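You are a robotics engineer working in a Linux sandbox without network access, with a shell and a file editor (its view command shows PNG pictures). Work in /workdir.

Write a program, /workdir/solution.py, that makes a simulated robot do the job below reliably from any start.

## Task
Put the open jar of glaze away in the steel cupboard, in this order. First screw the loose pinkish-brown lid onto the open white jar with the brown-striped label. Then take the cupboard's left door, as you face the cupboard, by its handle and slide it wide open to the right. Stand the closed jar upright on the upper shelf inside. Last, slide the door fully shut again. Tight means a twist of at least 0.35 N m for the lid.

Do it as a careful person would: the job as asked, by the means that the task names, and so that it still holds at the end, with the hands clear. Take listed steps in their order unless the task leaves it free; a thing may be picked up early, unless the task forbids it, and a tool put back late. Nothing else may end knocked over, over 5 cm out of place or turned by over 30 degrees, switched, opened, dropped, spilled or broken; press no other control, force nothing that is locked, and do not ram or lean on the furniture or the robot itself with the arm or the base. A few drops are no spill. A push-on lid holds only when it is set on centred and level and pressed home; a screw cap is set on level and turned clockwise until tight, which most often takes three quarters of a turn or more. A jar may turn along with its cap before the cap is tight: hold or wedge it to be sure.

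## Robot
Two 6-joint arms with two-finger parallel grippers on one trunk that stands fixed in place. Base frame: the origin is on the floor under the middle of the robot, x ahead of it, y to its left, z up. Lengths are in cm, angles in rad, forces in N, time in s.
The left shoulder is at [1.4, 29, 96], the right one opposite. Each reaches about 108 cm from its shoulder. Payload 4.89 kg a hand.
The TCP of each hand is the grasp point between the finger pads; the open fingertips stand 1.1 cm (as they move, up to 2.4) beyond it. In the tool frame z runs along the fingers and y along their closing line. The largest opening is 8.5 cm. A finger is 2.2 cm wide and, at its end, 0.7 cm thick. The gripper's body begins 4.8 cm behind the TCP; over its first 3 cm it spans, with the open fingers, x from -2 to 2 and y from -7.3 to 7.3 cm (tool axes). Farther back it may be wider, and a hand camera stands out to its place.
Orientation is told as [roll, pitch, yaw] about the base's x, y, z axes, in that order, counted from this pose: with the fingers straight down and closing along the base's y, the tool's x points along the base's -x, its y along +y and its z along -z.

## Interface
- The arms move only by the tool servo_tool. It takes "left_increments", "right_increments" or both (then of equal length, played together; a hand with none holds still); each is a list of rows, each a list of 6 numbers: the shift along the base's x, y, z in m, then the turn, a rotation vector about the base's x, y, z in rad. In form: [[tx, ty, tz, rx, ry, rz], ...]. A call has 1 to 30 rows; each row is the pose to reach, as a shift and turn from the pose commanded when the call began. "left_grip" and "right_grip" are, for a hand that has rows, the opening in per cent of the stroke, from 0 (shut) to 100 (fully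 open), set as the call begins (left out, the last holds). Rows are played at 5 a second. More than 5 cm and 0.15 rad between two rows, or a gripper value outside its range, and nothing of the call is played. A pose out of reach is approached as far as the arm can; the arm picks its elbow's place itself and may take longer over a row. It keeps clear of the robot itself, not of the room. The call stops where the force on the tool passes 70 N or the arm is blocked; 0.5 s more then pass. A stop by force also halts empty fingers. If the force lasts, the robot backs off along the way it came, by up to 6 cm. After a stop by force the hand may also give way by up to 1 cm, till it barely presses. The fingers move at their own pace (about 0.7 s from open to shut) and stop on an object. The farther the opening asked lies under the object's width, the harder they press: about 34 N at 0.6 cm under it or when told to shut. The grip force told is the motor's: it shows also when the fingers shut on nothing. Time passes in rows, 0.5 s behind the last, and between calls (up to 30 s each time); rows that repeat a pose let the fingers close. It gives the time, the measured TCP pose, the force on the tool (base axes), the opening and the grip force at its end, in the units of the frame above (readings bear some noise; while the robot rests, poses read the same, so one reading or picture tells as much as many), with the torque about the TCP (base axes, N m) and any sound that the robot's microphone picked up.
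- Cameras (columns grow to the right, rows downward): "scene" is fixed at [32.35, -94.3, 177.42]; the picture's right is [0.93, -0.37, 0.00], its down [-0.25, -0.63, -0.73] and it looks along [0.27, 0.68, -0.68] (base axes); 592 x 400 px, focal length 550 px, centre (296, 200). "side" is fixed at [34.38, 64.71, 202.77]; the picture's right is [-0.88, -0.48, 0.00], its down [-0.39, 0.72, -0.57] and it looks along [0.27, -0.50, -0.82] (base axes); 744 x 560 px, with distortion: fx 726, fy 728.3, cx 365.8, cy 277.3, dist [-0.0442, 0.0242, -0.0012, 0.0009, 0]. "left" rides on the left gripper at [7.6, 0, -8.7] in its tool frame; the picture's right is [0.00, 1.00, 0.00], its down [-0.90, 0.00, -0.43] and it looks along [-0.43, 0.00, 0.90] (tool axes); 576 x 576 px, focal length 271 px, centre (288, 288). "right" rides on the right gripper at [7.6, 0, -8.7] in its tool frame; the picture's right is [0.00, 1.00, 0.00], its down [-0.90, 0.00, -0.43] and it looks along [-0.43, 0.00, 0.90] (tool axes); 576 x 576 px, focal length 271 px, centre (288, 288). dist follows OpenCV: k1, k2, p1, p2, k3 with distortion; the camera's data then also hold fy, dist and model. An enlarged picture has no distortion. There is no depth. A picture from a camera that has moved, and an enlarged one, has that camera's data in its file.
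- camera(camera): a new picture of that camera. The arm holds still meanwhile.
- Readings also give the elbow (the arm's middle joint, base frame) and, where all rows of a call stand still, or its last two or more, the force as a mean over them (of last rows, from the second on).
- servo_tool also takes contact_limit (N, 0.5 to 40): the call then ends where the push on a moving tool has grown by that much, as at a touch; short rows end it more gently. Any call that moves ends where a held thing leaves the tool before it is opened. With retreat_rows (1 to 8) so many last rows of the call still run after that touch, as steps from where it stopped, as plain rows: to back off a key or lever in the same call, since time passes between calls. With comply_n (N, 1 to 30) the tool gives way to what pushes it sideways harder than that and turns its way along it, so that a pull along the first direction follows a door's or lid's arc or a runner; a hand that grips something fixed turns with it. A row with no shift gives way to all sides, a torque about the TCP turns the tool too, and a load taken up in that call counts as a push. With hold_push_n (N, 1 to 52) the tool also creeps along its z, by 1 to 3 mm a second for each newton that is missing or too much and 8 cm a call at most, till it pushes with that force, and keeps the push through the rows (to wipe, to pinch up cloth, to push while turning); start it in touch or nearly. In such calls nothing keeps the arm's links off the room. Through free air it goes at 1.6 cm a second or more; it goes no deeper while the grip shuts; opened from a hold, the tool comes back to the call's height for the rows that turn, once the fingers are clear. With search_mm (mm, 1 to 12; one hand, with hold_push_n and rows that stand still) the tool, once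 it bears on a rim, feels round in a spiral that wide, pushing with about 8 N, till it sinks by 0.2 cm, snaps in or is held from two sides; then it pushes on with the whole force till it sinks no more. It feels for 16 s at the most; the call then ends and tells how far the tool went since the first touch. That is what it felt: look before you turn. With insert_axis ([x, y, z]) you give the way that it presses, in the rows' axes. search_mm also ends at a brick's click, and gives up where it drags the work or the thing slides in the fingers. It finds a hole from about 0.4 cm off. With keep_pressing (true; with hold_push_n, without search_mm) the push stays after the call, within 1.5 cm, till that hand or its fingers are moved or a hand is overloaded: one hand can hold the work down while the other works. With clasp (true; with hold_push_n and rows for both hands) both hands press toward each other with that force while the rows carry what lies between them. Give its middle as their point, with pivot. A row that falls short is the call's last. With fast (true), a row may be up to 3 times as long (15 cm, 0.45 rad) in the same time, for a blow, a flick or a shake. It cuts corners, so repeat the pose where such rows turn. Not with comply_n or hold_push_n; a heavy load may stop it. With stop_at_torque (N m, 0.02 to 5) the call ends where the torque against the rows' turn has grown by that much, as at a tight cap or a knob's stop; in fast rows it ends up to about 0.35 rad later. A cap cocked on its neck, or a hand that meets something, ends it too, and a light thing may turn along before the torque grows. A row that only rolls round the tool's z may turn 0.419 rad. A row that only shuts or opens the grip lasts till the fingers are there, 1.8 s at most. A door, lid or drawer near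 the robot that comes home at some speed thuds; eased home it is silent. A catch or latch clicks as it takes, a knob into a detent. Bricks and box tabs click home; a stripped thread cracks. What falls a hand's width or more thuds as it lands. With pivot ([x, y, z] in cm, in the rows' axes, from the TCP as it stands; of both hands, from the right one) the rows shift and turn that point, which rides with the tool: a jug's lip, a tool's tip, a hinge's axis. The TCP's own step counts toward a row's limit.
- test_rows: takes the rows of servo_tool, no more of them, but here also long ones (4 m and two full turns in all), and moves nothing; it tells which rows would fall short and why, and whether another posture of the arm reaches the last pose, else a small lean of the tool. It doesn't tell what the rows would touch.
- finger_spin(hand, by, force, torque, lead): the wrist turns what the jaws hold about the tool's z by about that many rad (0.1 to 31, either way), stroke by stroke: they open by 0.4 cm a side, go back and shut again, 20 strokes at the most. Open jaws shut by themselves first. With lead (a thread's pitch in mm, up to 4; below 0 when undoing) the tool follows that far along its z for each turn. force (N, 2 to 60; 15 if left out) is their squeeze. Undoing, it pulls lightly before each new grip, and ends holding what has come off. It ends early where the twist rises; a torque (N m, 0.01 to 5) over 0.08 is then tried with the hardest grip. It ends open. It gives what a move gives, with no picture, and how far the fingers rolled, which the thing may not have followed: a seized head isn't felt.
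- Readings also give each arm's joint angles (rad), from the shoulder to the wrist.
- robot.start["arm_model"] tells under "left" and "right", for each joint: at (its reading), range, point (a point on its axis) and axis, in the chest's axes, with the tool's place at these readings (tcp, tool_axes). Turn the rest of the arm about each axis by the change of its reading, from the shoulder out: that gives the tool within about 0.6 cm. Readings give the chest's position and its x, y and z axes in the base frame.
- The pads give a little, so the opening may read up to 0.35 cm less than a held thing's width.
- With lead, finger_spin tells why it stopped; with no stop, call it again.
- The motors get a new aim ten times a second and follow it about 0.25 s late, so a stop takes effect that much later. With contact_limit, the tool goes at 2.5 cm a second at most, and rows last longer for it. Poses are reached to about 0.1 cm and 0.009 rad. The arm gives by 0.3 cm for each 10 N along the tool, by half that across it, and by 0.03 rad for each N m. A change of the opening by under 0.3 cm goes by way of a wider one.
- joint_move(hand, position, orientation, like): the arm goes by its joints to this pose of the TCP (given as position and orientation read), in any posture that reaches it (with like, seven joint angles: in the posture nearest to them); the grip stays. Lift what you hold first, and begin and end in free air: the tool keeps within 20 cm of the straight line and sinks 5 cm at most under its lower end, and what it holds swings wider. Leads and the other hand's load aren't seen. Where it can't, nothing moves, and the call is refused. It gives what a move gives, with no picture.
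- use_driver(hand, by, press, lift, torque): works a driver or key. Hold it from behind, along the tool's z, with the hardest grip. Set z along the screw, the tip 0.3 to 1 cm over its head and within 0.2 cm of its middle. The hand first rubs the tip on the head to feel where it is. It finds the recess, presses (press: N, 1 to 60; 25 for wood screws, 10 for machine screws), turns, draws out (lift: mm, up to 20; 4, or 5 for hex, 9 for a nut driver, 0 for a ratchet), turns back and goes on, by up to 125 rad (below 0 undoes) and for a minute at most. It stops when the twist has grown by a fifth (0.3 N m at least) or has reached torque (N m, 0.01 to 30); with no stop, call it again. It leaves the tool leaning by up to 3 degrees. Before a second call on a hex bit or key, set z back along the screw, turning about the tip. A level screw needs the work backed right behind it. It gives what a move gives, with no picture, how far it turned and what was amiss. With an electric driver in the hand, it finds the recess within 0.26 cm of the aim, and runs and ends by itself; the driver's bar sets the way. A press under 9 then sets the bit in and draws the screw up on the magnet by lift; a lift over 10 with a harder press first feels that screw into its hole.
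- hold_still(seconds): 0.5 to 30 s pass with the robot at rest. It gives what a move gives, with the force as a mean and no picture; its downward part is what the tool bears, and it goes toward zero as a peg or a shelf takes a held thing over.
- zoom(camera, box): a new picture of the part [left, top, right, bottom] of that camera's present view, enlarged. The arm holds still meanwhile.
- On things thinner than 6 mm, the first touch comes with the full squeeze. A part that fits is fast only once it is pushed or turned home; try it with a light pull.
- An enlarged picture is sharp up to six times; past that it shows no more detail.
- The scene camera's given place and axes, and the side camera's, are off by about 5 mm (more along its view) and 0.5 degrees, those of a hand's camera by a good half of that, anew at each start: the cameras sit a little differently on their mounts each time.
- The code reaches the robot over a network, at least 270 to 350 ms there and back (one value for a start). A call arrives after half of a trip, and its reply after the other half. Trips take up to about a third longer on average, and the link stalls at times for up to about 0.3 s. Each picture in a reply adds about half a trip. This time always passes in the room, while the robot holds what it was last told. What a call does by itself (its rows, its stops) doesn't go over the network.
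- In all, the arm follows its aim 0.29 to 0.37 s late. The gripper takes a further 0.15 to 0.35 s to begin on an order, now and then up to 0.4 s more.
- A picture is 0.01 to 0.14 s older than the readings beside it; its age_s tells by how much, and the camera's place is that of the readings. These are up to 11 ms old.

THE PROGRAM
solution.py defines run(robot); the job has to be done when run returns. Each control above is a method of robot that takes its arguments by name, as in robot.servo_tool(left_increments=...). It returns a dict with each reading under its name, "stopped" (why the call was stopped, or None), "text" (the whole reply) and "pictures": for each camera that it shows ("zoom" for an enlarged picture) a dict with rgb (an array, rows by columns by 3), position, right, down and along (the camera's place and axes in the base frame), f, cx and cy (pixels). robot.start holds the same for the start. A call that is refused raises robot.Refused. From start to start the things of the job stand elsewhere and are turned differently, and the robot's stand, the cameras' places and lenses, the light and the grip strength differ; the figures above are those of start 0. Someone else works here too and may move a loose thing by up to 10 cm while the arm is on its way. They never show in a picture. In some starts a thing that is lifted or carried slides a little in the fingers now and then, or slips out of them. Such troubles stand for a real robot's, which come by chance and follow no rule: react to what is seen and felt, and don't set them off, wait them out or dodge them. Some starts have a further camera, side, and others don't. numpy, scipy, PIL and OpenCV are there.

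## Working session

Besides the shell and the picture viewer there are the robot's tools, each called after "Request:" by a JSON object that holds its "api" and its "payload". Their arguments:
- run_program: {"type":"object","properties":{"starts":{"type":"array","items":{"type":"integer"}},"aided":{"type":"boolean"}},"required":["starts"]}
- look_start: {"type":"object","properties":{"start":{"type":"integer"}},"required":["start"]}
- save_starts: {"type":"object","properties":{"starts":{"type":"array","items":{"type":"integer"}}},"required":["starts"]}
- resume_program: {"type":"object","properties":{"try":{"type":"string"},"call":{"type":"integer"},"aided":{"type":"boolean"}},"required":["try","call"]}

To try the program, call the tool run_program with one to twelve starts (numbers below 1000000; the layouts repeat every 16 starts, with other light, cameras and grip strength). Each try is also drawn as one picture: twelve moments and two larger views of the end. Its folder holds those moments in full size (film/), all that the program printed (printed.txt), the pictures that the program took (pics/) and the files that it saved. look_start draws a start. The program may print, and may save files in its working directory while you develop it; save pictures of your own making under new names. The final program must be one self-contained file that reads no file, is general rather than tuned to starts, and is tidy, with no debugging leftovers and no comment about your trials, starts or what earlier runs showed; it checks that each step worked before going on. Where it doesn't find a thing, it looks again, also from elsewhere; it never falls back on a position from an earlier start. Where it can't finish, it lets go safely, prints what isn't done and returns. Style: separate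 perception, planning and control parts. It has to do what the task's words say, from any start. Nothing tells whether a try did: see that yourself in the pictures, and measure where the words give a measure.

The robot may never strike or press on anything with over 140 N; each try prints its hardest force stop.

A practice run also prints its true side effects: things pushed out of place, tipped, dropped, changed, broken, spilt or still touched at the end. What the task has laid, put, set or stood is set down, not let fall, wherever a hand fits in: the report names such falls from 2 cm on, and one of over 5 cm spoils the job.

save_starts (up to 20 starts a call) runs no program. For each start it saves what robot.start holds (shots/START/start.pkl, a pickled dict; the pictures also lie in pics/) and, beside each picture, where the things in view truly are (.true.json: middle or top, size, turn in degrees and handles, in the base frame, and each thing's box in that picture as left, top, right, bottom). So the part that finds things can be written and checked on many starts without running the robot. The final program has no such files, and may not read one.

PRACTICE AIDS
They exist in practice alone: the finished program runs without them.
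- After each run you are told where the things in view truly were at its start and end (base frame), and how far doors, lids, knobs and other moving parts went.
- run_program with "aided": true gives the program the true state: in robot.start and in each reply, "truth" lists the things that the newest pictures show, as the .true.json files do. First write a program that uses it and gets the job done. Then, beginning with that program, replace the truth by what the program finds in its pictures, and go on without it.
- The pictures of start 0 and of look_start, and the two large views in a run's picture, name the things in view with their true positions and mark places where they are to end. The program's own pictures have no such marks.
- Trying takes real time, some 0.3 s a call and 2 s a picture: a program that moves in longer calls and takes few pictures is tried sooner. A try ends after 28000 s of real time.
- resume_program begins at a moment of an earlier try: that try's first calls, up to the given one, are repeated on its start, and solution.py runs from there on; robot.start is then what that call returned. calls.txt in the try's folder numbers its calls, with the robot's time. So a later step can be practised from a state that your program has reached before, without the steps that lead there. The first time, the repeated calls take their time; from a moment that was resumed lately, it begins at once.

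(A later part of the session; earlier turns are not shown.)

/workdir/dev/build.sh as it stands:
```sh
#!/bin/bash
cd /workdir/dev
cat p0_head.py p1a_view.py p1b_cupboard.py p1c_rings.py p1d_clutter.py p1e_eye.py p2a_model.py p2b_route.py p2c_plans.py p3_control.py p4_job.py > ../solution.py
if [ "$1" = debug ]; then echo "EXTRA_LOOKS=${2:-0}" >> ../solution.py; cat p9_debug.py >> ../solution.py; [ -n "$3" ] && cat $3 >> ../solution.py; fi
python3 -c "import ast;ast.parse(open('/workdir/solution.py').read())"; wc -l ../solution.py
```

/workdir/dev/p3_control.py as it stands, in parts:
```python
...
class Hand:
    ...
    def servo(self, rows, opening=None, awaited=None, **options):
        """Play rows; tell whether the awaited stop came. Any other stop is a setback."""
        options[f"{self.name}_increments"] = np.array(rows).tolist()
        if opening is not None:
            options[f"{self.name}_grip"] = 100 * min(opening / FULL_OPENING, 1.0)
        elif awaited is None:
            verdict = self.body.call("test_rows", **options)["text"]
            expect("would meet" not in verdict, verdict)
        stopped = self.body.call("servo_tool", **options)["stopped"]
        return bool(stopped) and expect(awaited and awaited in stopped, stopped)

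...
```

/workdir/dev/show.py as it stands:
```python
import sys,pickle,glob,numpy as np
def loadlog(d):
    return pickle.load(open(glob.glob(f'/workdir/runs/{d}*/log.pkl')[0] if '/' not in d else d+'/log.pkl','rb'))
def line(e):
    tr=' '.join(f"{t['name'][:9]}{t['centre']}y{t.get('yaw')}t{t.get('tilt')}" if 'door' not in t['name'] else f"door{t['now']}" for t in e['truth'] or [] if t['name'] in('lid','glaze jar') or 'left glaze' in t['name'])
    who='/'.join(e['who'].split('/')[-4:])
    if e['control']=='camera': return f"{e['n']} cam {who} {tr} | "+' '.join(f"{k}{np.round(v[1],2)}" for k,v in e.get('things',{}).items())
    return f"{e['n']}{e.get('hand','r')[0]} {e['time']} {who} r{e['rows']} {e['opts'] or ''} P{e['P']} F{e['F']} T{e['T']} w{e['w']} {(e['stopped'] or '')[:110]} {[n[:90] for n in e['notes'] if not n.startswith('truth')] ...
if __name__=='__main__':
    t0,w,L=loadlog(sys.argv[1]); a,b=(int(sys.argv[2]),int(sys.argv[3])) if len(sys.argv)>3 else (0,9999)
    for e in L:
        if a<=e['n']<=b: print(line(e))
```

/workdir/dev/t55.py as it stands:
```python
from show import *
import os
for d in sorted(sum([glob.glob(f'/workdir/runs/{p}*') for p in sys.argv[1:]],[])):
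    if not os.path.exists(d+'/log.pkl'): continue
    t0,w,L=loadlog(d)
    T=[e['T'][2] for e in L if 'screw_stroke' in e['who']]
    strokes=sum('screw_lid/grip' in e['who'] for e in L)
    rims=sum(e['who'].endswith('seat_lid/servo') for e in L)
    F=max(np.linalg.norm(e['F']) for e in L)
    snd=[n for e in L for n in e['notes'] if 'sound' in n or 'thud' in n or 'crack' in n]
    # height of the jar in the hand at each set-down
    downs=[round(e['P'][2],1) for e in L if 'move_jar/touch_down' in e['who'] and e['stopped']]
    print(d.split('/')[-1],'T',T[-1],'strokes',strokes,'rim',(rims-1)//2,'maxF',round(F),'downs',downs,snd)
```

Request:
{"api": "run_program", "payload": {"starts": [20000,20001,20002,20003,20004,20005,20006,20007,20008,20009,20010,20011]}}

```text
start 20000: the program ran to its end; ended at 402 s after 187 calls; force stops 0; side effects: none; picture: runs/035_start20000/film.png
truly, at the start (base frame, cm): glaze jar middle [86.5, -14.9, 95.6], turned 158.0 degrees; left glaze cupboard sliding door middle [74.2, -3.4, 52.8], slid to 0.0 (shut 0.0, open 44.0); rinsing bowl middle [86.0, 12.0, 93.6], turned 180.0 degrees
truly, at the end (base frame, cm): glaze jar middle [87.8, 0.2, 60.1], turned 155.0 degrees; left glaze cupboard sliding door middle [74.2, -3.4, 52.8], slid to -0.0 (shut 0.0, open 44.0)
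truly, parts that move: left glaze cupboard sliding door slides from 0 (shut) to 440 (open) mm: 0 at the start, 0 to 440 on the way, -0 at the end; right glaze cupboard sliding door slides from 0 (shut) to 440 (open) mm: 0 at the start, 0 to 0 on the way, 0 at the end
The lid is tight (0.56 N m), the jar stands on the shelf and the door is shut.

start 20001: the program ran to its end; ended at 372 s after 174 calls; force stops 0; side effects: none; picture: runs/035_start20001/film.png
truly, at the start (base frame, cm): glaze jar middle [84.9, -26.4, 95.6], turned -5.0 degrees; left glaze cupboard sliding door middle [84.2, -8.4, 52.8], slid to 0.0 (shut 0.0, open 44.0)
truly, at the end (base frame, cm): glaze jar middle [97.6, -10.0, 60.1], turned -9.0 degrees; left glaze cupboard sliding door middle [84.2, -8.4, 52.8], slid to 0.0 (shut 0.0, open 44.0)
truly, parts that move: left glaze cupboard sliding door slides from 0 (shut) to 440 (open) mm: 0 at the start, 0 to 440 on the way, 0 at the end; right glaze cupboard sliding door slides from 0 (shut) to 440 (open) mm: 0 at the start, 0 to 0 on the way, 0 at the end
The lid is tight (0.54 N m), the jar stands on the shelf and the door is shut.

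start 20002: the program ran to its end; ended at 619 s after 259 calls; force stops 0; side effects: none; picture: runs/035_start20002/film.png
truly, at the start (base frame, cm): glaze jar middle [63.7, 88.6, 95.6], turned 62.0 degrees; left glaze cupboard sliding door middle [47.8, 78.3, 52.8], slid to 0.0 (shut 0.0, open 44.0)
truly, at the end (base frame, cm): glaze jar middle [55.1, 90.9, 60.1], turned 86.0 degrees; left glaze cupboard sliding door middle [47.8, 78.3, 52.8], slid to -0.0 (shut 0.0, open 44.0)
truly, parts that move: left glaze cupboard sliding door slides from 0 (shut) to 440 (open) mm: 0 at the start, 0 to 440 on the way, -0 at the end; right glaze cupboard sliding door slides from 0 (shut) to 440 (open) mm: 0 at the start, 0 to 0 on the way, 0 at the end
Could not screw the lid on tight: the fingers do not pass the lid.
The lid is tight (0.56 N m), the jar stands on the shelf and the door is shut.

start 20003: the program ran to its end; ended at 401 s after 184 calls; force stops 0; side effects: none; picture: runs/035_start20003/film.png
truly, at the start (base frame, cm): glaze jar middle [99.0, -26.6, 95.6], turned 102.0 degrees; left glaze cupboard sliding door middle [84.2, -13.4, 52.8], slid to 0.0 (shut 0.0, open 44.0)
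truly, at the end (base frame, cm): glaze jar middle [97.3, -9.9, 60.1], turned 118.0 degrees; left glaze cupboard sliding door middle [84.2, -13.4, 52.8], slid to -0.0 (shut 0.0, open 44.0)
truly, parts that move: left glaze cupboard sliding door slides from 0 (shut) to 440 (open) mm: 0 at the start, 0 to 440 on the way, -0 at the end; right glaze cupboard sliding door slides from 0 (shut) to 440 (open) mm: 0 at the start, 0 to 0 on the way, 0 at the end
The lid is tight (0.57 N m), the jar stands on the shelf and the door is shut.

start 20004: the program ran to its end; ended at 346 s after 165 calls; force stops 0; side effects: none; picture: runs/035_start20004/film.png
truly, at the start (base frame, cm): glaze jar middle [80.6, -18.3, 95.6], turned 40.0 degrees; left glaze cupboard sliding door middle [79.2, -8.4, 52.8], slid to 0.0 (shut 0.0, open 44.0); lid middle [92.0, -32.0, 90.7], turned 180.0 degrees
truly, at the end (base frame, cm): glaze jar middle [92.9, -5.5, 60.1], turned 44.0 degrees; left glaze cupboard sliding door middle [79.2, -8.4, 52.8], slid to -0.0 (shut 0.0, open 44.0)
truly, parts that move: left glaze cupboard sliding door slides from 0 (shut) to 440 (open) mm: 0 at the start, 0 to 440 on the way, -0 at the end; right glaze cupboard sliding door slides from 0 (shut) to 440 (open) mm: 0 at the start, 0 to 0 on the way, 0 at the end
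The lid is tight (0.59 N m), the jar stands on the shelf and the door is shut.

start 20005: the program ran to its end; ended at 350 s after 164 calls; force stops 0; side effects: none; picture: runs/035_start20005/film.png
truly, at the start (base frame, cm): glaze jar middle [74.0, -16.0, 95.6], turned -13.0 degrees; left glaze cupboard sliding door middle [74.2, -3.4, 52.8], slid to 0.0 (shut 0.0, open 44.0)
truly, at the end (base frame, cm): glaze jar middle [87.9, 0.1, 60.1], turned -19.0 degrees; left glaze cupboard sliding door middle [74.2, -3.4, 52.8], slid to -0.0 (shut 0.0, open 44.0)
truly, parts that move: left glaze cupboard sliding door slides from 0 (shut) to 440 (open) mm: 0 at the start, 0 to 440 on the way, -0 at the end; right glaze cupboard sliding door slides from 0 (shut) to 440 (open) mm: 0 at the start, 0 to 0 on the way, 0 at the end
The lid is tight (0.55 N m), the jar stands on the shelf and the door is shut.

start 20006: the program ran to its end; ended at 360 s after 162 calls; force stops 0; side effects: none; picture: runs/035_start20006/film.png
truly, at the start (base frame, cm): glaze jar middle [78.0, -8.1, 95.6], turned -3.0 degrees; left glaze cupboard sliding door middle [74.2, -8.4, 52.8], slid to 0.0 (shut 0.0, open 44.0); rinsing bowl middle [86.0, 7.0, 93.6], turned 180.0 degrees
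truly, at the end (base frame, cm): glaze jar middle [87.7, -0.1, 60.1], turned 4.0 degrees; left glaze cupboard sliding door middle [74.2, -8.4, 52.8], slid to -0.0 (shut 0.0, open 44.0)
truly, parts that move: left glaze cupboard sliding door slides from 0 (shut) to 440 (open) mm: 0 at the start, 0 to 440 on the way, -0 at the end; right glaze cupboard sliding door slides from 0 (shut) to 440 (open) mm: 0 at the start, 0 to 0 on the way, 0 at the end
The lid is tight (0.56 N m), the jar stands on the shelf and the door is shut.

start 20007: the program ran to its end; ended at 406 s after 181 calls; force stops 0; side effects: none; picture: runs/035_start20007/film.png
truly, at the start (base frame, cm): glaze jar middle [82.9, -25.8, 95.6], turned -99.0 degrees; left glaze cupboard sliding door middle [59.2, -8.4, 52.8], slid to 0.0 (shut 0.0, open 44.0); lid middle [72.0, -32.0, 90.7], turned -180.0 degrees; rinsing bowl middle [71.0, 7.0, 93.6], turned -180.0 degrees
truly, at the end (base frame, cm): glaze jar middle [72.8, 0.0, 60.1], turned -77.0 degrees; left glaze cupboard sliding door middle [59.2, -8.4, 52.8], slid to 0.0 (shut 0.0, open 44.0)
truly, parts that move: left glaze cupboard sliding door slides from 0 (shut) to 440 (open) mm: 0 at the start, 0 to 440 on the way, 0 at the end; right glaze cupboard sliding door slides from 0 (shut) to 440 (open) mm: 0 at the start, 0 to 0 on the way, 0 at the end
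The lid is tight (0.52 N m), the jar stands on the shelf and the door is shut.

start 20008: the program ran to its end; ended at 409 s after 191 calls; force stops 0; side effects: none; picture: runs/035_start20008/film.png
truly, at the start (base frame, cm): glaze jar middle [85.6, -17.9, 95.6], turned -3.0 degrees; left glaze cupboard sliding door middle [79.2, -8.4, 52.8], slid to 0.0 (shut 0.0, open 44.0)
truly, at the end (base frame, cm): glaze jar middle [92.7, -5.2, 60.1], turned 6.0 degrees; left glaze cupboard sliding door middle [79.2, -8.4, 52.8], slid to -0.0 (shut 0.0, open 44.0)
truly, parts that move: left glaze cupboard sliding door slides from 0 (shut) to 440 (open) mm: 0 at the start, 0 to 440 on the way, -0 at the end; right glaze cupboard sliding door slides from 0 (shut) to 440 (open) mm: 0 at the start, 0 to 0 on the way, 0 at the end
The lid is tight (0.52 N m), the jar stands on the shelf and the door is shut.

start 20009: the program ran to its end; ended at 412 s after 190 calls; force stops 0; side effects: none; picture: runs/035_start20009/film.png
truly, at the start (base frame, cm): glaze jar middle [85.0, -13.3, 95.6], turned -164.0 degrees; left glaze cupboard sliding door middle [74.2, -8.4, 52.8], slid to 0.0 (shut 0.0, open 44.0)
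truly, at the end (base frame, cm): glaze jar middle [87.8, 0.3, 60.1], turned -157.0 degrees; left glaze cupboard sliding door middle [74.2, -8.4, 52.8], slid to -0.0 (shut 0.0, open 44.0)
truly, parts that move: left glaze cupboard sliding door slides from 0 (shut) to 440 (open) mm: 0 at the start, 0 to 440 on the way, -0 at the end; right glaze cupboard sliding door slides from 0 (shut) to 440 (open) mm: 0 at the start, 0 to 0 on the way, 0 at the end
The lid is tight (0.53 N m), the jar stands on the shelf and the door is shut.

start 20010: the program ran to its end; ended at 352 s after 163 calls; force stops 0; side effects: none; picture: runs/035_start20010/film.png
truly, at the start (base frame, cm): glaze jar middle [78.0, -14.6, 95.6], turned 21.0 degrees; left glaze cupboard sliding door middle [74.2, -8.4, 52.8], slid to 0.0 (shut 0.0, open 44.0)
truly, at the end (base frame, cm): glaze jar middle [87.5, 0.0, 60.1], turned 28.0 degrees; left glaze cupboard sliding door middle [74.2, -8.4, 52.8], slid to -0.0 (shut 0.0, open 44.0)
truly, parts that move: left glaze cupboard sliding door slides from 0 (shut) to 440 (open) mm: 0 at the start, 0 to 440 on the way, -0 at the end; right glaze cupboard sliding door slides from 0 (shut) to 440 (open) mm: 0 at the start, 0 to 0 on the way, 0 at the end
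The lid is tight (0.52 N m), the jar stands on the shelf and the door is shut.

start 20011: the program ran to its end; ended at 349 s after 167 calls; force stops 0; side effects: none; picture: runs/035_start20011/film.png
truly, at the start (base frame, cm): glaze jar middle [65.1, -29.4, 95.6], turned 49.0 degrees; left glaze cupboard sliding door middle [64.2, -3.4, 52.8], slid to 0.0 (shut 0.0, open 44.0); rinsing bowl middle [76.0, 12.0, 93.6], turned -180.0 degrees
truly, at the end (base frame, cm): glaze jar middle [77.7, 5.0, 60.1], turned 66.0 degrees; left glaze cupboard sliding door middle [64.2, -3.4, 52.8], slid to -0.0 (shut 0.0, open 44.0)
truly, parts that move: left glaze cupboard sliding door slides from 0 (shut) to 440 (open) mm: 0 at the start, 0 to 440 on the way, -0 at the end; right glaze cupboard sliding door slides from 0 (shut) to 440 (open) mm: 0 at the start, 0 to 0 on the way, 0 at the end
The lid is tight (0.53 N m), the jar stands on the shelf and the door is shut.
```

```bash
cd /workdir/runs/035_start20002; ls film pics | head -80; awk '{printf "%s ",$0; if(NR%6==0) print ""}' calls.txt | sed 's/servo_tool/S/g; s/test_rows/T/g' | sed -n 10,32p
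```

```text
film:
00_0s.png
01_46s.png
02_74s.png
03_94s.png
04_120s.png
05_168s.png
06_212s.png
07_271s.png
08_348s.png
09_408s.png
10_512s.png
11_619s.png

pics:
000_left.json
000_left.png
000_right.json
000_right.png
000_scene.json
000_scene.png
000_side.json
000_side.png
006_left.json
006_left.png
010_left.json
010_left.png
013_left.json
013_left.png
017_left.json
017_left.png
024_left.json
024_left.png
027_left.json
027_left.png
043_left.json
043_left.png
051_left.json
051_left.png
055_left.json
055_left.png
066_left.json
066_left.png
082_left.json
082_left.png
085_left.json
085_left.png
134_left.json
134_left.png
137_left.json
137_left.png
141_left.json
141_left.png
144_left.json
144_left.png
150_left.json
150_left.png
153_left.json
153_left.png
246_left.json
246_left.png
252_left.json
252_left.png
255_left.json
255_left.png
276_left.json
276_left.png
55 117.2 s S 56 120.2 s S 57 122.8 s S 58 123.1 s T 59 124.8 s S 60 132.8 s T 
61 139.3 s S 62 139.6 s T 63 146.1 s S 64 148.6 s S 65 148.9 s camera 66 149.4 s T 
67 152.0 s S 68 152.3 s camera 69 157.0 s S 70 159.5 s S 71 159.8 s T 72 161.3 s S 
73 167.8 s S 74 172.2 s S 75 178.7 s S 76 183.3 s S 77 189.8 s S 78 194.1 s S 
79 200.6 s S 80 204.9 s S 81 205.3 s T 82 209.8 s S 83 212.2 s S 84 214.9 s S 
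85 216.6 s S 86 220.9 s S 87 221.2 s T 88 222.5 s S 89 225.2 s S 90 227.3 s S 
91 227.7 s T 92 230.1 s S 93 230.4 s T 94 234.9 s S 95 235.2 s T 96 241.7 s S 
97 242.0 s T 98 246.7 s S 99 249.2 s S 100 250.5 s S 101 253.0 s S 102 253.3 s T 
103 255.7 s S 104 256.1 s T 105 262.7 s S 106 263.0 s T 107 264.9 s S 108 265.2 s camera 
109 265.6 s T 110 267.6 s S 111 267.9 s camera 112 268.3 s T 113 270.4 s S 114 270.8 s camera 
115 271.3 s T 116 273.4 s S 117 273.7 s camera 118 286.9 s T 119 293.4 s S 120 293.7 s T 
121 295.6 s S 122 296.0 s camera 123 296.5 s T 124 299.2 s S 125 299.5 s camera 126 304.0 s S 
127 306.7 s S 128 307.0 s T 129 308.5 s S 130 315.0 s S 131 319.5 s S 132 326.0 s S 
133 330.4 s S 134 336.9 s S 135 341.2 s S 136 347.7 s S 137 352.0 s S 138 352.4 s T 
139 356.9 s S 140 359.6 s S 141 361.3 s S 142 364.7 s S 143 365.0 s T 144 366.3 s S 
145 369.0 s S 146 371.3 s S 147 373.8 s S 148 377.9 s S 149 380.5 s S 150 380.8 s T 
151 384.7 s S 152 385.0 s T 153 386.3 s S 154 389.0 s S 155 393.3 s S 156 395.8 s S 
157 396.1 s T 158 400.0 s S 159 400.3 s T 160 401.6 s S 161 404.3 s S 162 408.3 s S 
163 409.8 s S 164 411.1 s S 165 412.4 s S 166 413.7 s S 167 415.0 s S 168 416.3 s S 
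169 417.6 s S 170 418.9 s S 171 420.2 s S 172 422.7 s S 173 423.1 s T 174 425.4 s S 
175 425.7 s T 176 430.2 s S 177 430.5 s T 178 437.2 s S 179 437.5 s T 180 442.2 s S 
181 444.7 s S 182 446.7 s S 183 449.2 s S 184 449.5 s T 185 451.8 s S 186 452.5 s T 
187 459.0 s S 188 459.4 s T 189 463.7 s S 190 466.4 s S 191 470.5 s S 192 473.5 s S 
```

View /workdir/runs/035_start20002/film.png

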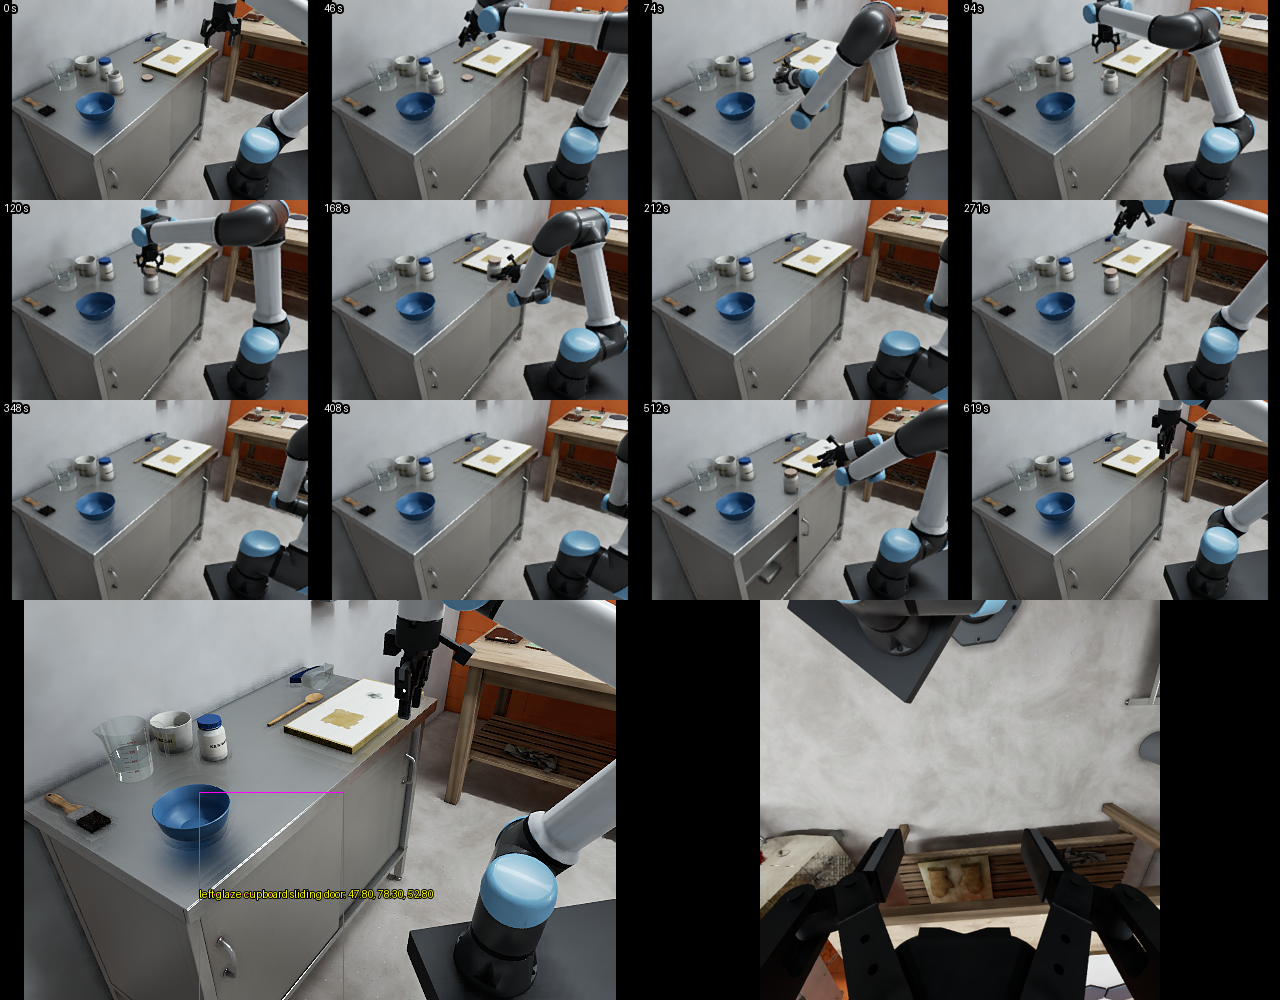

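```bash
cd /workdir; cp solution.py dev/final_v1.py; cat > solution.py <<'E'
def run(robot):
    s = robot.start
    for k in ('left','right'):
        print(k, *[s[k+'_'+n] for n in ('position','orientation','wrist_force','wrist_torque','width')])
    print(s.get('stopped'))
    for cam in ('right','left'):
        r = robot.camera(camera=cam)
        print(cam, [(t['name'], t.get('centre'), t.get('tilt')) for t in r.get('truth') or [] if t['name'] in ('lid','glaze jar')])
E
```

```text
(no output)
```

Request:
{"api": "resume_program", "payload": {"try": "035_start20002", "call": 90, "aided": true}}

```text
start 20002: the program ran to its end; ended at 225 s after 2 calls; force stops 0; side effects: glaze jar is still touched; glaze jar/cap is still touched; picture: runs/036_start20002/film.png
truly, at the start (base frame, cm): glaze jar middle [63.7, 88.6, 95.6], turned 62.0 degrees; left glaze cupboard sliding door middle [47.8, 78.3, 52.8], slid to 0.0 (shut 0.0, open 44.0)
truly, at the end (base frame, cm): glaze jar middle [42.7, -9.9, 97.7], turned -21.0 degrees; left glaze cupboard sliding door middle [47.8, 78.3, 52.8], slid to 0.0 (shut 0.0, open 44.0); lid middle [42.9, -10.0, 103.3], turned 142.0 degrees
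truly, parts that move: left glaze cupboard sliding door slides from 0 (shut) to 440 (open) mm: 0 at the start, 0 to 0 on the way, 0 at the end
left [41.23, -9.36, 97.34] [-0.026, 1.264, 2.765] [-0.6, 1.1, -4.8] [0.06, 0.03, 0.01] 7.52
right [41.56, -9.52, 105.28] [-0.002, -0.004, 0.524] [1.0, -0.5, 1.2] [-0.05, -0.02, 0.03] 7.99
stopped in row 6 (right hand): the force on the tool changed by as much as was asked; the commanded pose now lies on the row's line, as far along as the tool got
right [('glaze jar', [42.7, -9.9, 97.7], 2), ('lid', [42.9, -10.0, 103.3], 2)]
left [('glaze jar', [42.7, -9.9, 97.7], 2), ('lid', [42.9, -10.0, 103.3], 2)]
```

```bash
cd /workdir; cp dev/final_v1.py solution.py; ls runs | tail -3; ls runs/036*/pics | tail
```

```text
035_start20010
035_start20011
036_start20002
116_right.json
116_right.png
117_left.json
117_left.png
```

```bash
cd /workdir/dev; ./build.sh; cmp ../solution.py final_v1.py && echo same; ./build.sh debug 0
```

```text
1643 ../solution.py
same
1689 ../solution.py
```

Request:
{"api": "run_program", "payload": {"starts": [3202,3218,3234,3250,3266,3282,3298,3314,3330,3346,3362,3378]}}

```text
start 3202: the program ran to its end; ended at 482 s after 208 calls; force stops 0; side effects: none; picture: runs/037_start3202/film.png
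truly, at the start (base frame, cm): glaze jar middle [63.7, 88.6, 95.6], turned 62.0 degrees; left glaze cupboard sliding door middle [47.8, 78.3, 52.8], slid to 0.0 (shut 0.0, open 44.0)
truly, at the end (base frame, cm): glaze jar middle [54.9, 90.2, 60.1], turned 94.0 degrees; left glaze cupboard sliding door middle [47.8, 78.3, 52.8], slid to -0.0 (shut 0.0, open 44.0)
truly, parts that move: left glaze cupboard sliding door slides from 0 (shut) to 440 (open) mm: 0 at the start, 0 to 440 on the way, -0 at the end; right glaze cupboard sliding door slides from 0 (shut) to 440 (open) mm: 0 at the start, 0 to 0 on the way, 0 at the end
The lid is tight (0.57 N m), the jar stands on the shelf and the door is shut.

start 3218: the program ran to its end; ended at 483 s after 205 calls; force stops 0; side effects: none; picture: runs/037_start3218/film.png
truly, at the start (base frame, cm): glaze jar middle [63.7, 88.6, 95.6], turned 62.0 degrees; left glaze cupboard sliding door middle [47.8, 78.3, 52.8], slid to 0.0 (shut 0.0, open 44.0); rinsing bowl middle [45.2, 97.6, 93.6], turned -135.0 degrees
truly, at the end (base frame, cm): glaze jar middle [55.2, 90.2, 60.1], turned 81.0 degrees; left glaze cupboard sliding door middle [47.8, 78.3, 52.8], slid to -0.0 (shut 0.0, open 44.0)
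truly, parts that move: left glaze cupboard sliding door slides from 0 (shut) to 440 (open) mm: 0 at the start, 0 to 440 on the way, -0 at the end; right glaze cupboard sliding door slides from 0 (shut) to 440 (open) mm: 0 at the start, 0 to 0 on the way, 0 at the end
The lid is tight (0.55 N m), the jar stands on the shelf and the door is shut.

start 3234: the program ran to its end; ended at 484 s after 205 calls; force stops 0; side effects: none; picture: runs/037_start3234/film.png
truly, at the start (base frame, cm): glaze jar middle [63.7, 88.6, 95.6], turned 62.0 degrees; left glaze cupboard sliding door middle [47.8, 78.3, 52.8], slid to 0.0 (shut 0.0, open 44.0)
truly, at the end (base frame, cm): glaze jar middle [54.7, 90.2, 60.1], turned 81.0 degrees; left glaze cupboard sliding door middle [47.8, 78.3, 52.8], slid to 0.0 (shut 0.0, open 44.0)
truly, parts that move: left glaze cupboard sliding door slides from 0 (shut) to 440 (open) mm: 0 at the start, 0 to 440 on the way, 0 at the end; right glaze cupboard sliding door slides from 0 (shut) to 440 (open) mm: 0 at the start, 0 to 0 on the way, 0 at the end
The lid is tight (0.53 N m), the jar stands on the shelf and the door is shut.

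start 3250: the program ran to its end; ended at 481 s after 200 calls; force stops 0; side effects: none; picture: runs/037_start3250/film.png
truly, at the start (base frame, cm): glaze jar middle [63.7, 88.6, 95.6], turned 62.0 degrees; left glaze cupboard sliding door middle [47.8, 78.3, 52.8], slid to 0.0 (shut 0.0, open 44.0); rinsing bowl middle [45.3, 97.6, 93.6], turned -135.0 degrees
truly, at the end (base frame, cm): glaze jar middle [55.0, 90.1, 60.1], turned 89.0 degrees; left glaze cupboard sliding door middle [47.8, 78.3, 52.8], slid to -0.0 (shut 0.0, open 44.0)
truly, parts that move: left glaze cupboard sliding door slides from 0 (shut) to 440 (open) mm: 0 at the start, 0 to 440 on the way, -0 at the end; right glaze cupboard sliding door slides from 0 (shut) to 440 (open) mm: 0 at the start, 0 to 0 on the way, 0 at the end
The lid is tight (0.58 N m), the jar stands on the shelf and the door is shut.

start 3266: the program ran to its end; ended at 519 s after 208 calls; force stops 0; side effects: none; picture: runs/037_start3266/film.png
truly, at the start (base frame, cm): glaze jar middle [63.7, 88.6, 95.6], turned 62.0 degrees; left glaze cupboard sliding door middle [47.8, 78.3, 52.8], slid to 0.0 (shut 0.0, open 44.0)
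truly, at the end (base frame, cm): glaze jar middle [54.8, 89.8, 60.1], turned 81.0 degrees; left glaze cupboard sliding door middle [47.8, 78.3, 52.8], slid to 0.0 (shut 0.0, open 44.0)
truly, parts that move: left glaze cupboard sliding door slides from 0 (shut) to 440 (open) mm: 0 at the start, 0 to 440 on the way, 0 at the end; right glaze cupboard sliding door slides from 0 (shut) to 440 (open) mm: 0 at the start, 0 to 0 on the way, 0 at the end
The lid is tight (0.55 N m), the jar stands on the shelf and the door is shut.

start 3282: the program ran to its end; ended at 469 s after 198 calls; force stops 0; side effects: none; picture: runs/037_start3282/film.png
truly, at the start (base frame, cm): glaze jar middle [63.7, 88.6, 95.6], turned 62.0 degrees; left glaze cupboard sliding door middle [47.8, 78.3, 52.8], slid to 0.0 (shut 0.0, open 44.0)
truly, at the end (base frame, cm): glaze jar middle [54.9, 89.6, 60.1], turned 65.0 degrees; left glaze cupboard sliding door middle [47.8, 78.3, 52.8], slid to -0.0 (shut 0.0, open 44.0)
truly, parts that move: left glaze cupboard sliding door slides from 0 (shut) to 440 (open) mm: 0 at the start, 0 to 440 on the way, -0 at the end; right glaze cupboard sliding door slides from 0 (shut) to 440 (open) mm: 0 at the start, 0 to 0 on the way, 0 at the end
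The lid is tight (0.52 N m), the jar stands on the shelf and the door is shut.

start 3298: the program ran to its end; ended at 471 s after 197 calls; force stops 0; side effects: none; picture: runs/037_start3298/film.png
truly, at the start (base frame, cm): glaze jar middle [63.7, 88.6, 95.6], turned 62.0 degrees; left glaze cupboard sliding door middle [47.8, 78.3, 52.8], slid to 0.0 (shut 0.0, open 44.0); rinsing bowl middle [45.2, 97.6, 93.6], turned -135.0 degrees
truly, at the end (base frame, cm): glaze jar middle [55.1, 90.0, 60.1], turned 80.0 degrees; left glaze cupboard sliding door middle [47.8, 78.3, 52.8], slid to 0.0 (shut 0.0, open 44.0)
truly, parts that move: left glaze cupboard sliding door slides from 0 (shut) to 440 (open) mm: 0 at the start, 0 to 440 on the way, 0 at the end; right glaze cupboard sliding door slides from 0 (shut) to 440 (open) mm: 0 at the start, 0 to 0 on the way, 0 at the end
The lid is tight (0.59 N m), the jar stands on the shelf and the door is shut.

start 3314: the program ran to its end; ended at 482 s after 198 calls; force stops 0; side effects: none; picture: runs/037_start3314/film.png
truly, at the start (base frame, cm): glaze jar middle [63.7, 88.6, 95.6], turned 62.0 degrees; left glaze cupboard sliding door middle [47.8, 78.3, 52.8], slid to 0.0 (shut 0.0, open 44.0); lid middle [73.5, 70.7, 90.7], turned -135.0 degrees
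truly, at the end (base frame, cm): glaze jar middle [54.8, 90.0, 60.1], turned 80.0 degrees; left glaze cupboard sliding door middle [47.8, 78.3, 52.8], slid to 0.0 (shut 0.0, open 44.0)
truly, parts that move: left glaze cupboard sliding door slides from 0 (shut) to 440 (open) mm: 0 at the start, 0 to 440 on the way, 0 at the end; right glaze cupboard sliding door slides from 0 (shut) to 440 (open) mm: 0 at the start, 0 to 0 on the way, 0 at the end
The lid is tight (0.56 N m), the jar stands on the shelf and the door is shut.

start 3330: the program ran to its end; ended at 463 s after 196 calls; force stops 0; side effects: none; picture: runs/037_start3330/film.png
truly, at the start (base frame, cm): glaze jar middle [63.7, 88.6, 95.6], turned 62.0 degrees; left glaze cupboard sliding door middle [47.8, 78.3, 52.8], slid to 0.0 (shut 0.0, open 44.0); lid middle [73.5, 70.7, 90.7], turned -135.0 degrees
truly, at the end (base frame, cm): glaze jar middle [55.0, 89.7, 60.1], turned 82.0 degrees; left glaze cupboard sliding door middle [47.8, 78.3, 52.8], slid to -0.0 (shut 0.0, open 44.0)
truly, parts that move: left glaze cupboard sliding door slides from 0 (shut) to 440 (open) mm: 0 at the start, 0 to 440 on the way, -0 at the end; right glaze cupboard sliding door slides from 0 (shut) to 440 (open) mm: 0 at the start, 0 to 0 on the way, 0 at the end
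The lid is tight (0.54 N m), the jar stands on the shelf and the door is shut.

start 3346: the program ran to its end; ended at 504 s after 206 calls; force stops 0; side effects: none; picture: runs/037_start3346/film.png
truly, at the start (base frame, cm): glaze jar middle [63.7, 88.6, 95.6], turned 62.0 degrees; left glaze cupboard sliding door middle [47.8, 78.3, 52.8], slid to 0.0 (shut 0.0, open 44.0)
truly, at the end (base frame, cm): glaze jar middle [54.5, 89.9, 60.1], turned 86.0 degrees; left glaze cupboard sliding door middle [47.8, 78.3, 52.8], slid to -0.0 (shut 0.0, open 44.0)
truly, parts that move: left glaze cupboard sliding door slides from 0 (shut) to 440 (open) mm: 0 at the start, 0 to 440 on the way, -0 at the end; right glaze cupboard sliding door slides from 0 (shut) to 440 (open) mm: 0 at the start, 0 to 0 on the way, 0 at the end
The lid is tight (0.55 N m), the jar stands on the shelf and the door is shut.

start 3362: the program ran to its end; ended at 475 s after 199 calls; force stops 0; side effects: none; picture: runs/037_start3362/film.png
truly, at the start (base frame, cm): glaze jar middle [63.7, 88.6, 95.6], turned 62.0 degrees; left glaze cupboard sliding door middle [47.8, 78.3, 52.8], slid to 0.0 (shut 0.0, open 44.0)
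truly, at the end (base frame, cm): glaze jar middle [54.6, 89.8, 60.1], turned 80.0 degrees; left glaze cupboard sliding door middle [47.8, 78.3, 52.8], slid to -0.0 (shut 0.0, open 44.0)
truly, parts that move: left glaze cupboard sliding door slides from 0 (shut) to 440 (open) mm: 0 at the start, 0 to 440 on the way, -0 at the end; right glaze cupboard sliding door slides from 0 (shut) to 440 (open) mm: 0 at the start, 0 to 0 on the way, 0 at the end
The lid is tight (0.55 N m), the jar stands on the shelf and the door is shut.

start 3378: the program ran to its end; ended at 483 s after 198 calls; force stops 0; side effects: none; picture: runs/037_start3378/film.png
truly, at the start (base frame, cm): glaze jar middle [63.7, 88.6, 95.6], turned 62.0 degrees; left glaze cupboard sliding door middle [47.8, 78.3, 52.8], slid to 0.0 (shut 0.0, open 44.0); lid middle [73.5, 70.7, 90.7], turned -135.0 degrees
truly, at the end (base frame, cm): glaze jar middle [55.0, 90.2, 60.1], turned 79.0 degrees; left glaze cupboard sliding door middle [47.8, 78.3, 52.8], slid to -0.0 (shut 0.0, open 44.0)
truly, parts that move: left glaze cupboard sliding door slides from 0 (shut) to 440 (open) mm: 0 at the start, 0 to 440 on the way, -0 at the end; right glaze cupboard sliding door slides from 0 (shut) to 440 (open) mm: 0 at the start, 0 to 0 on the way, 0 at the end
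The lid is tight (0.56 N m), the jar stands on the shelf and the door is shut.
```

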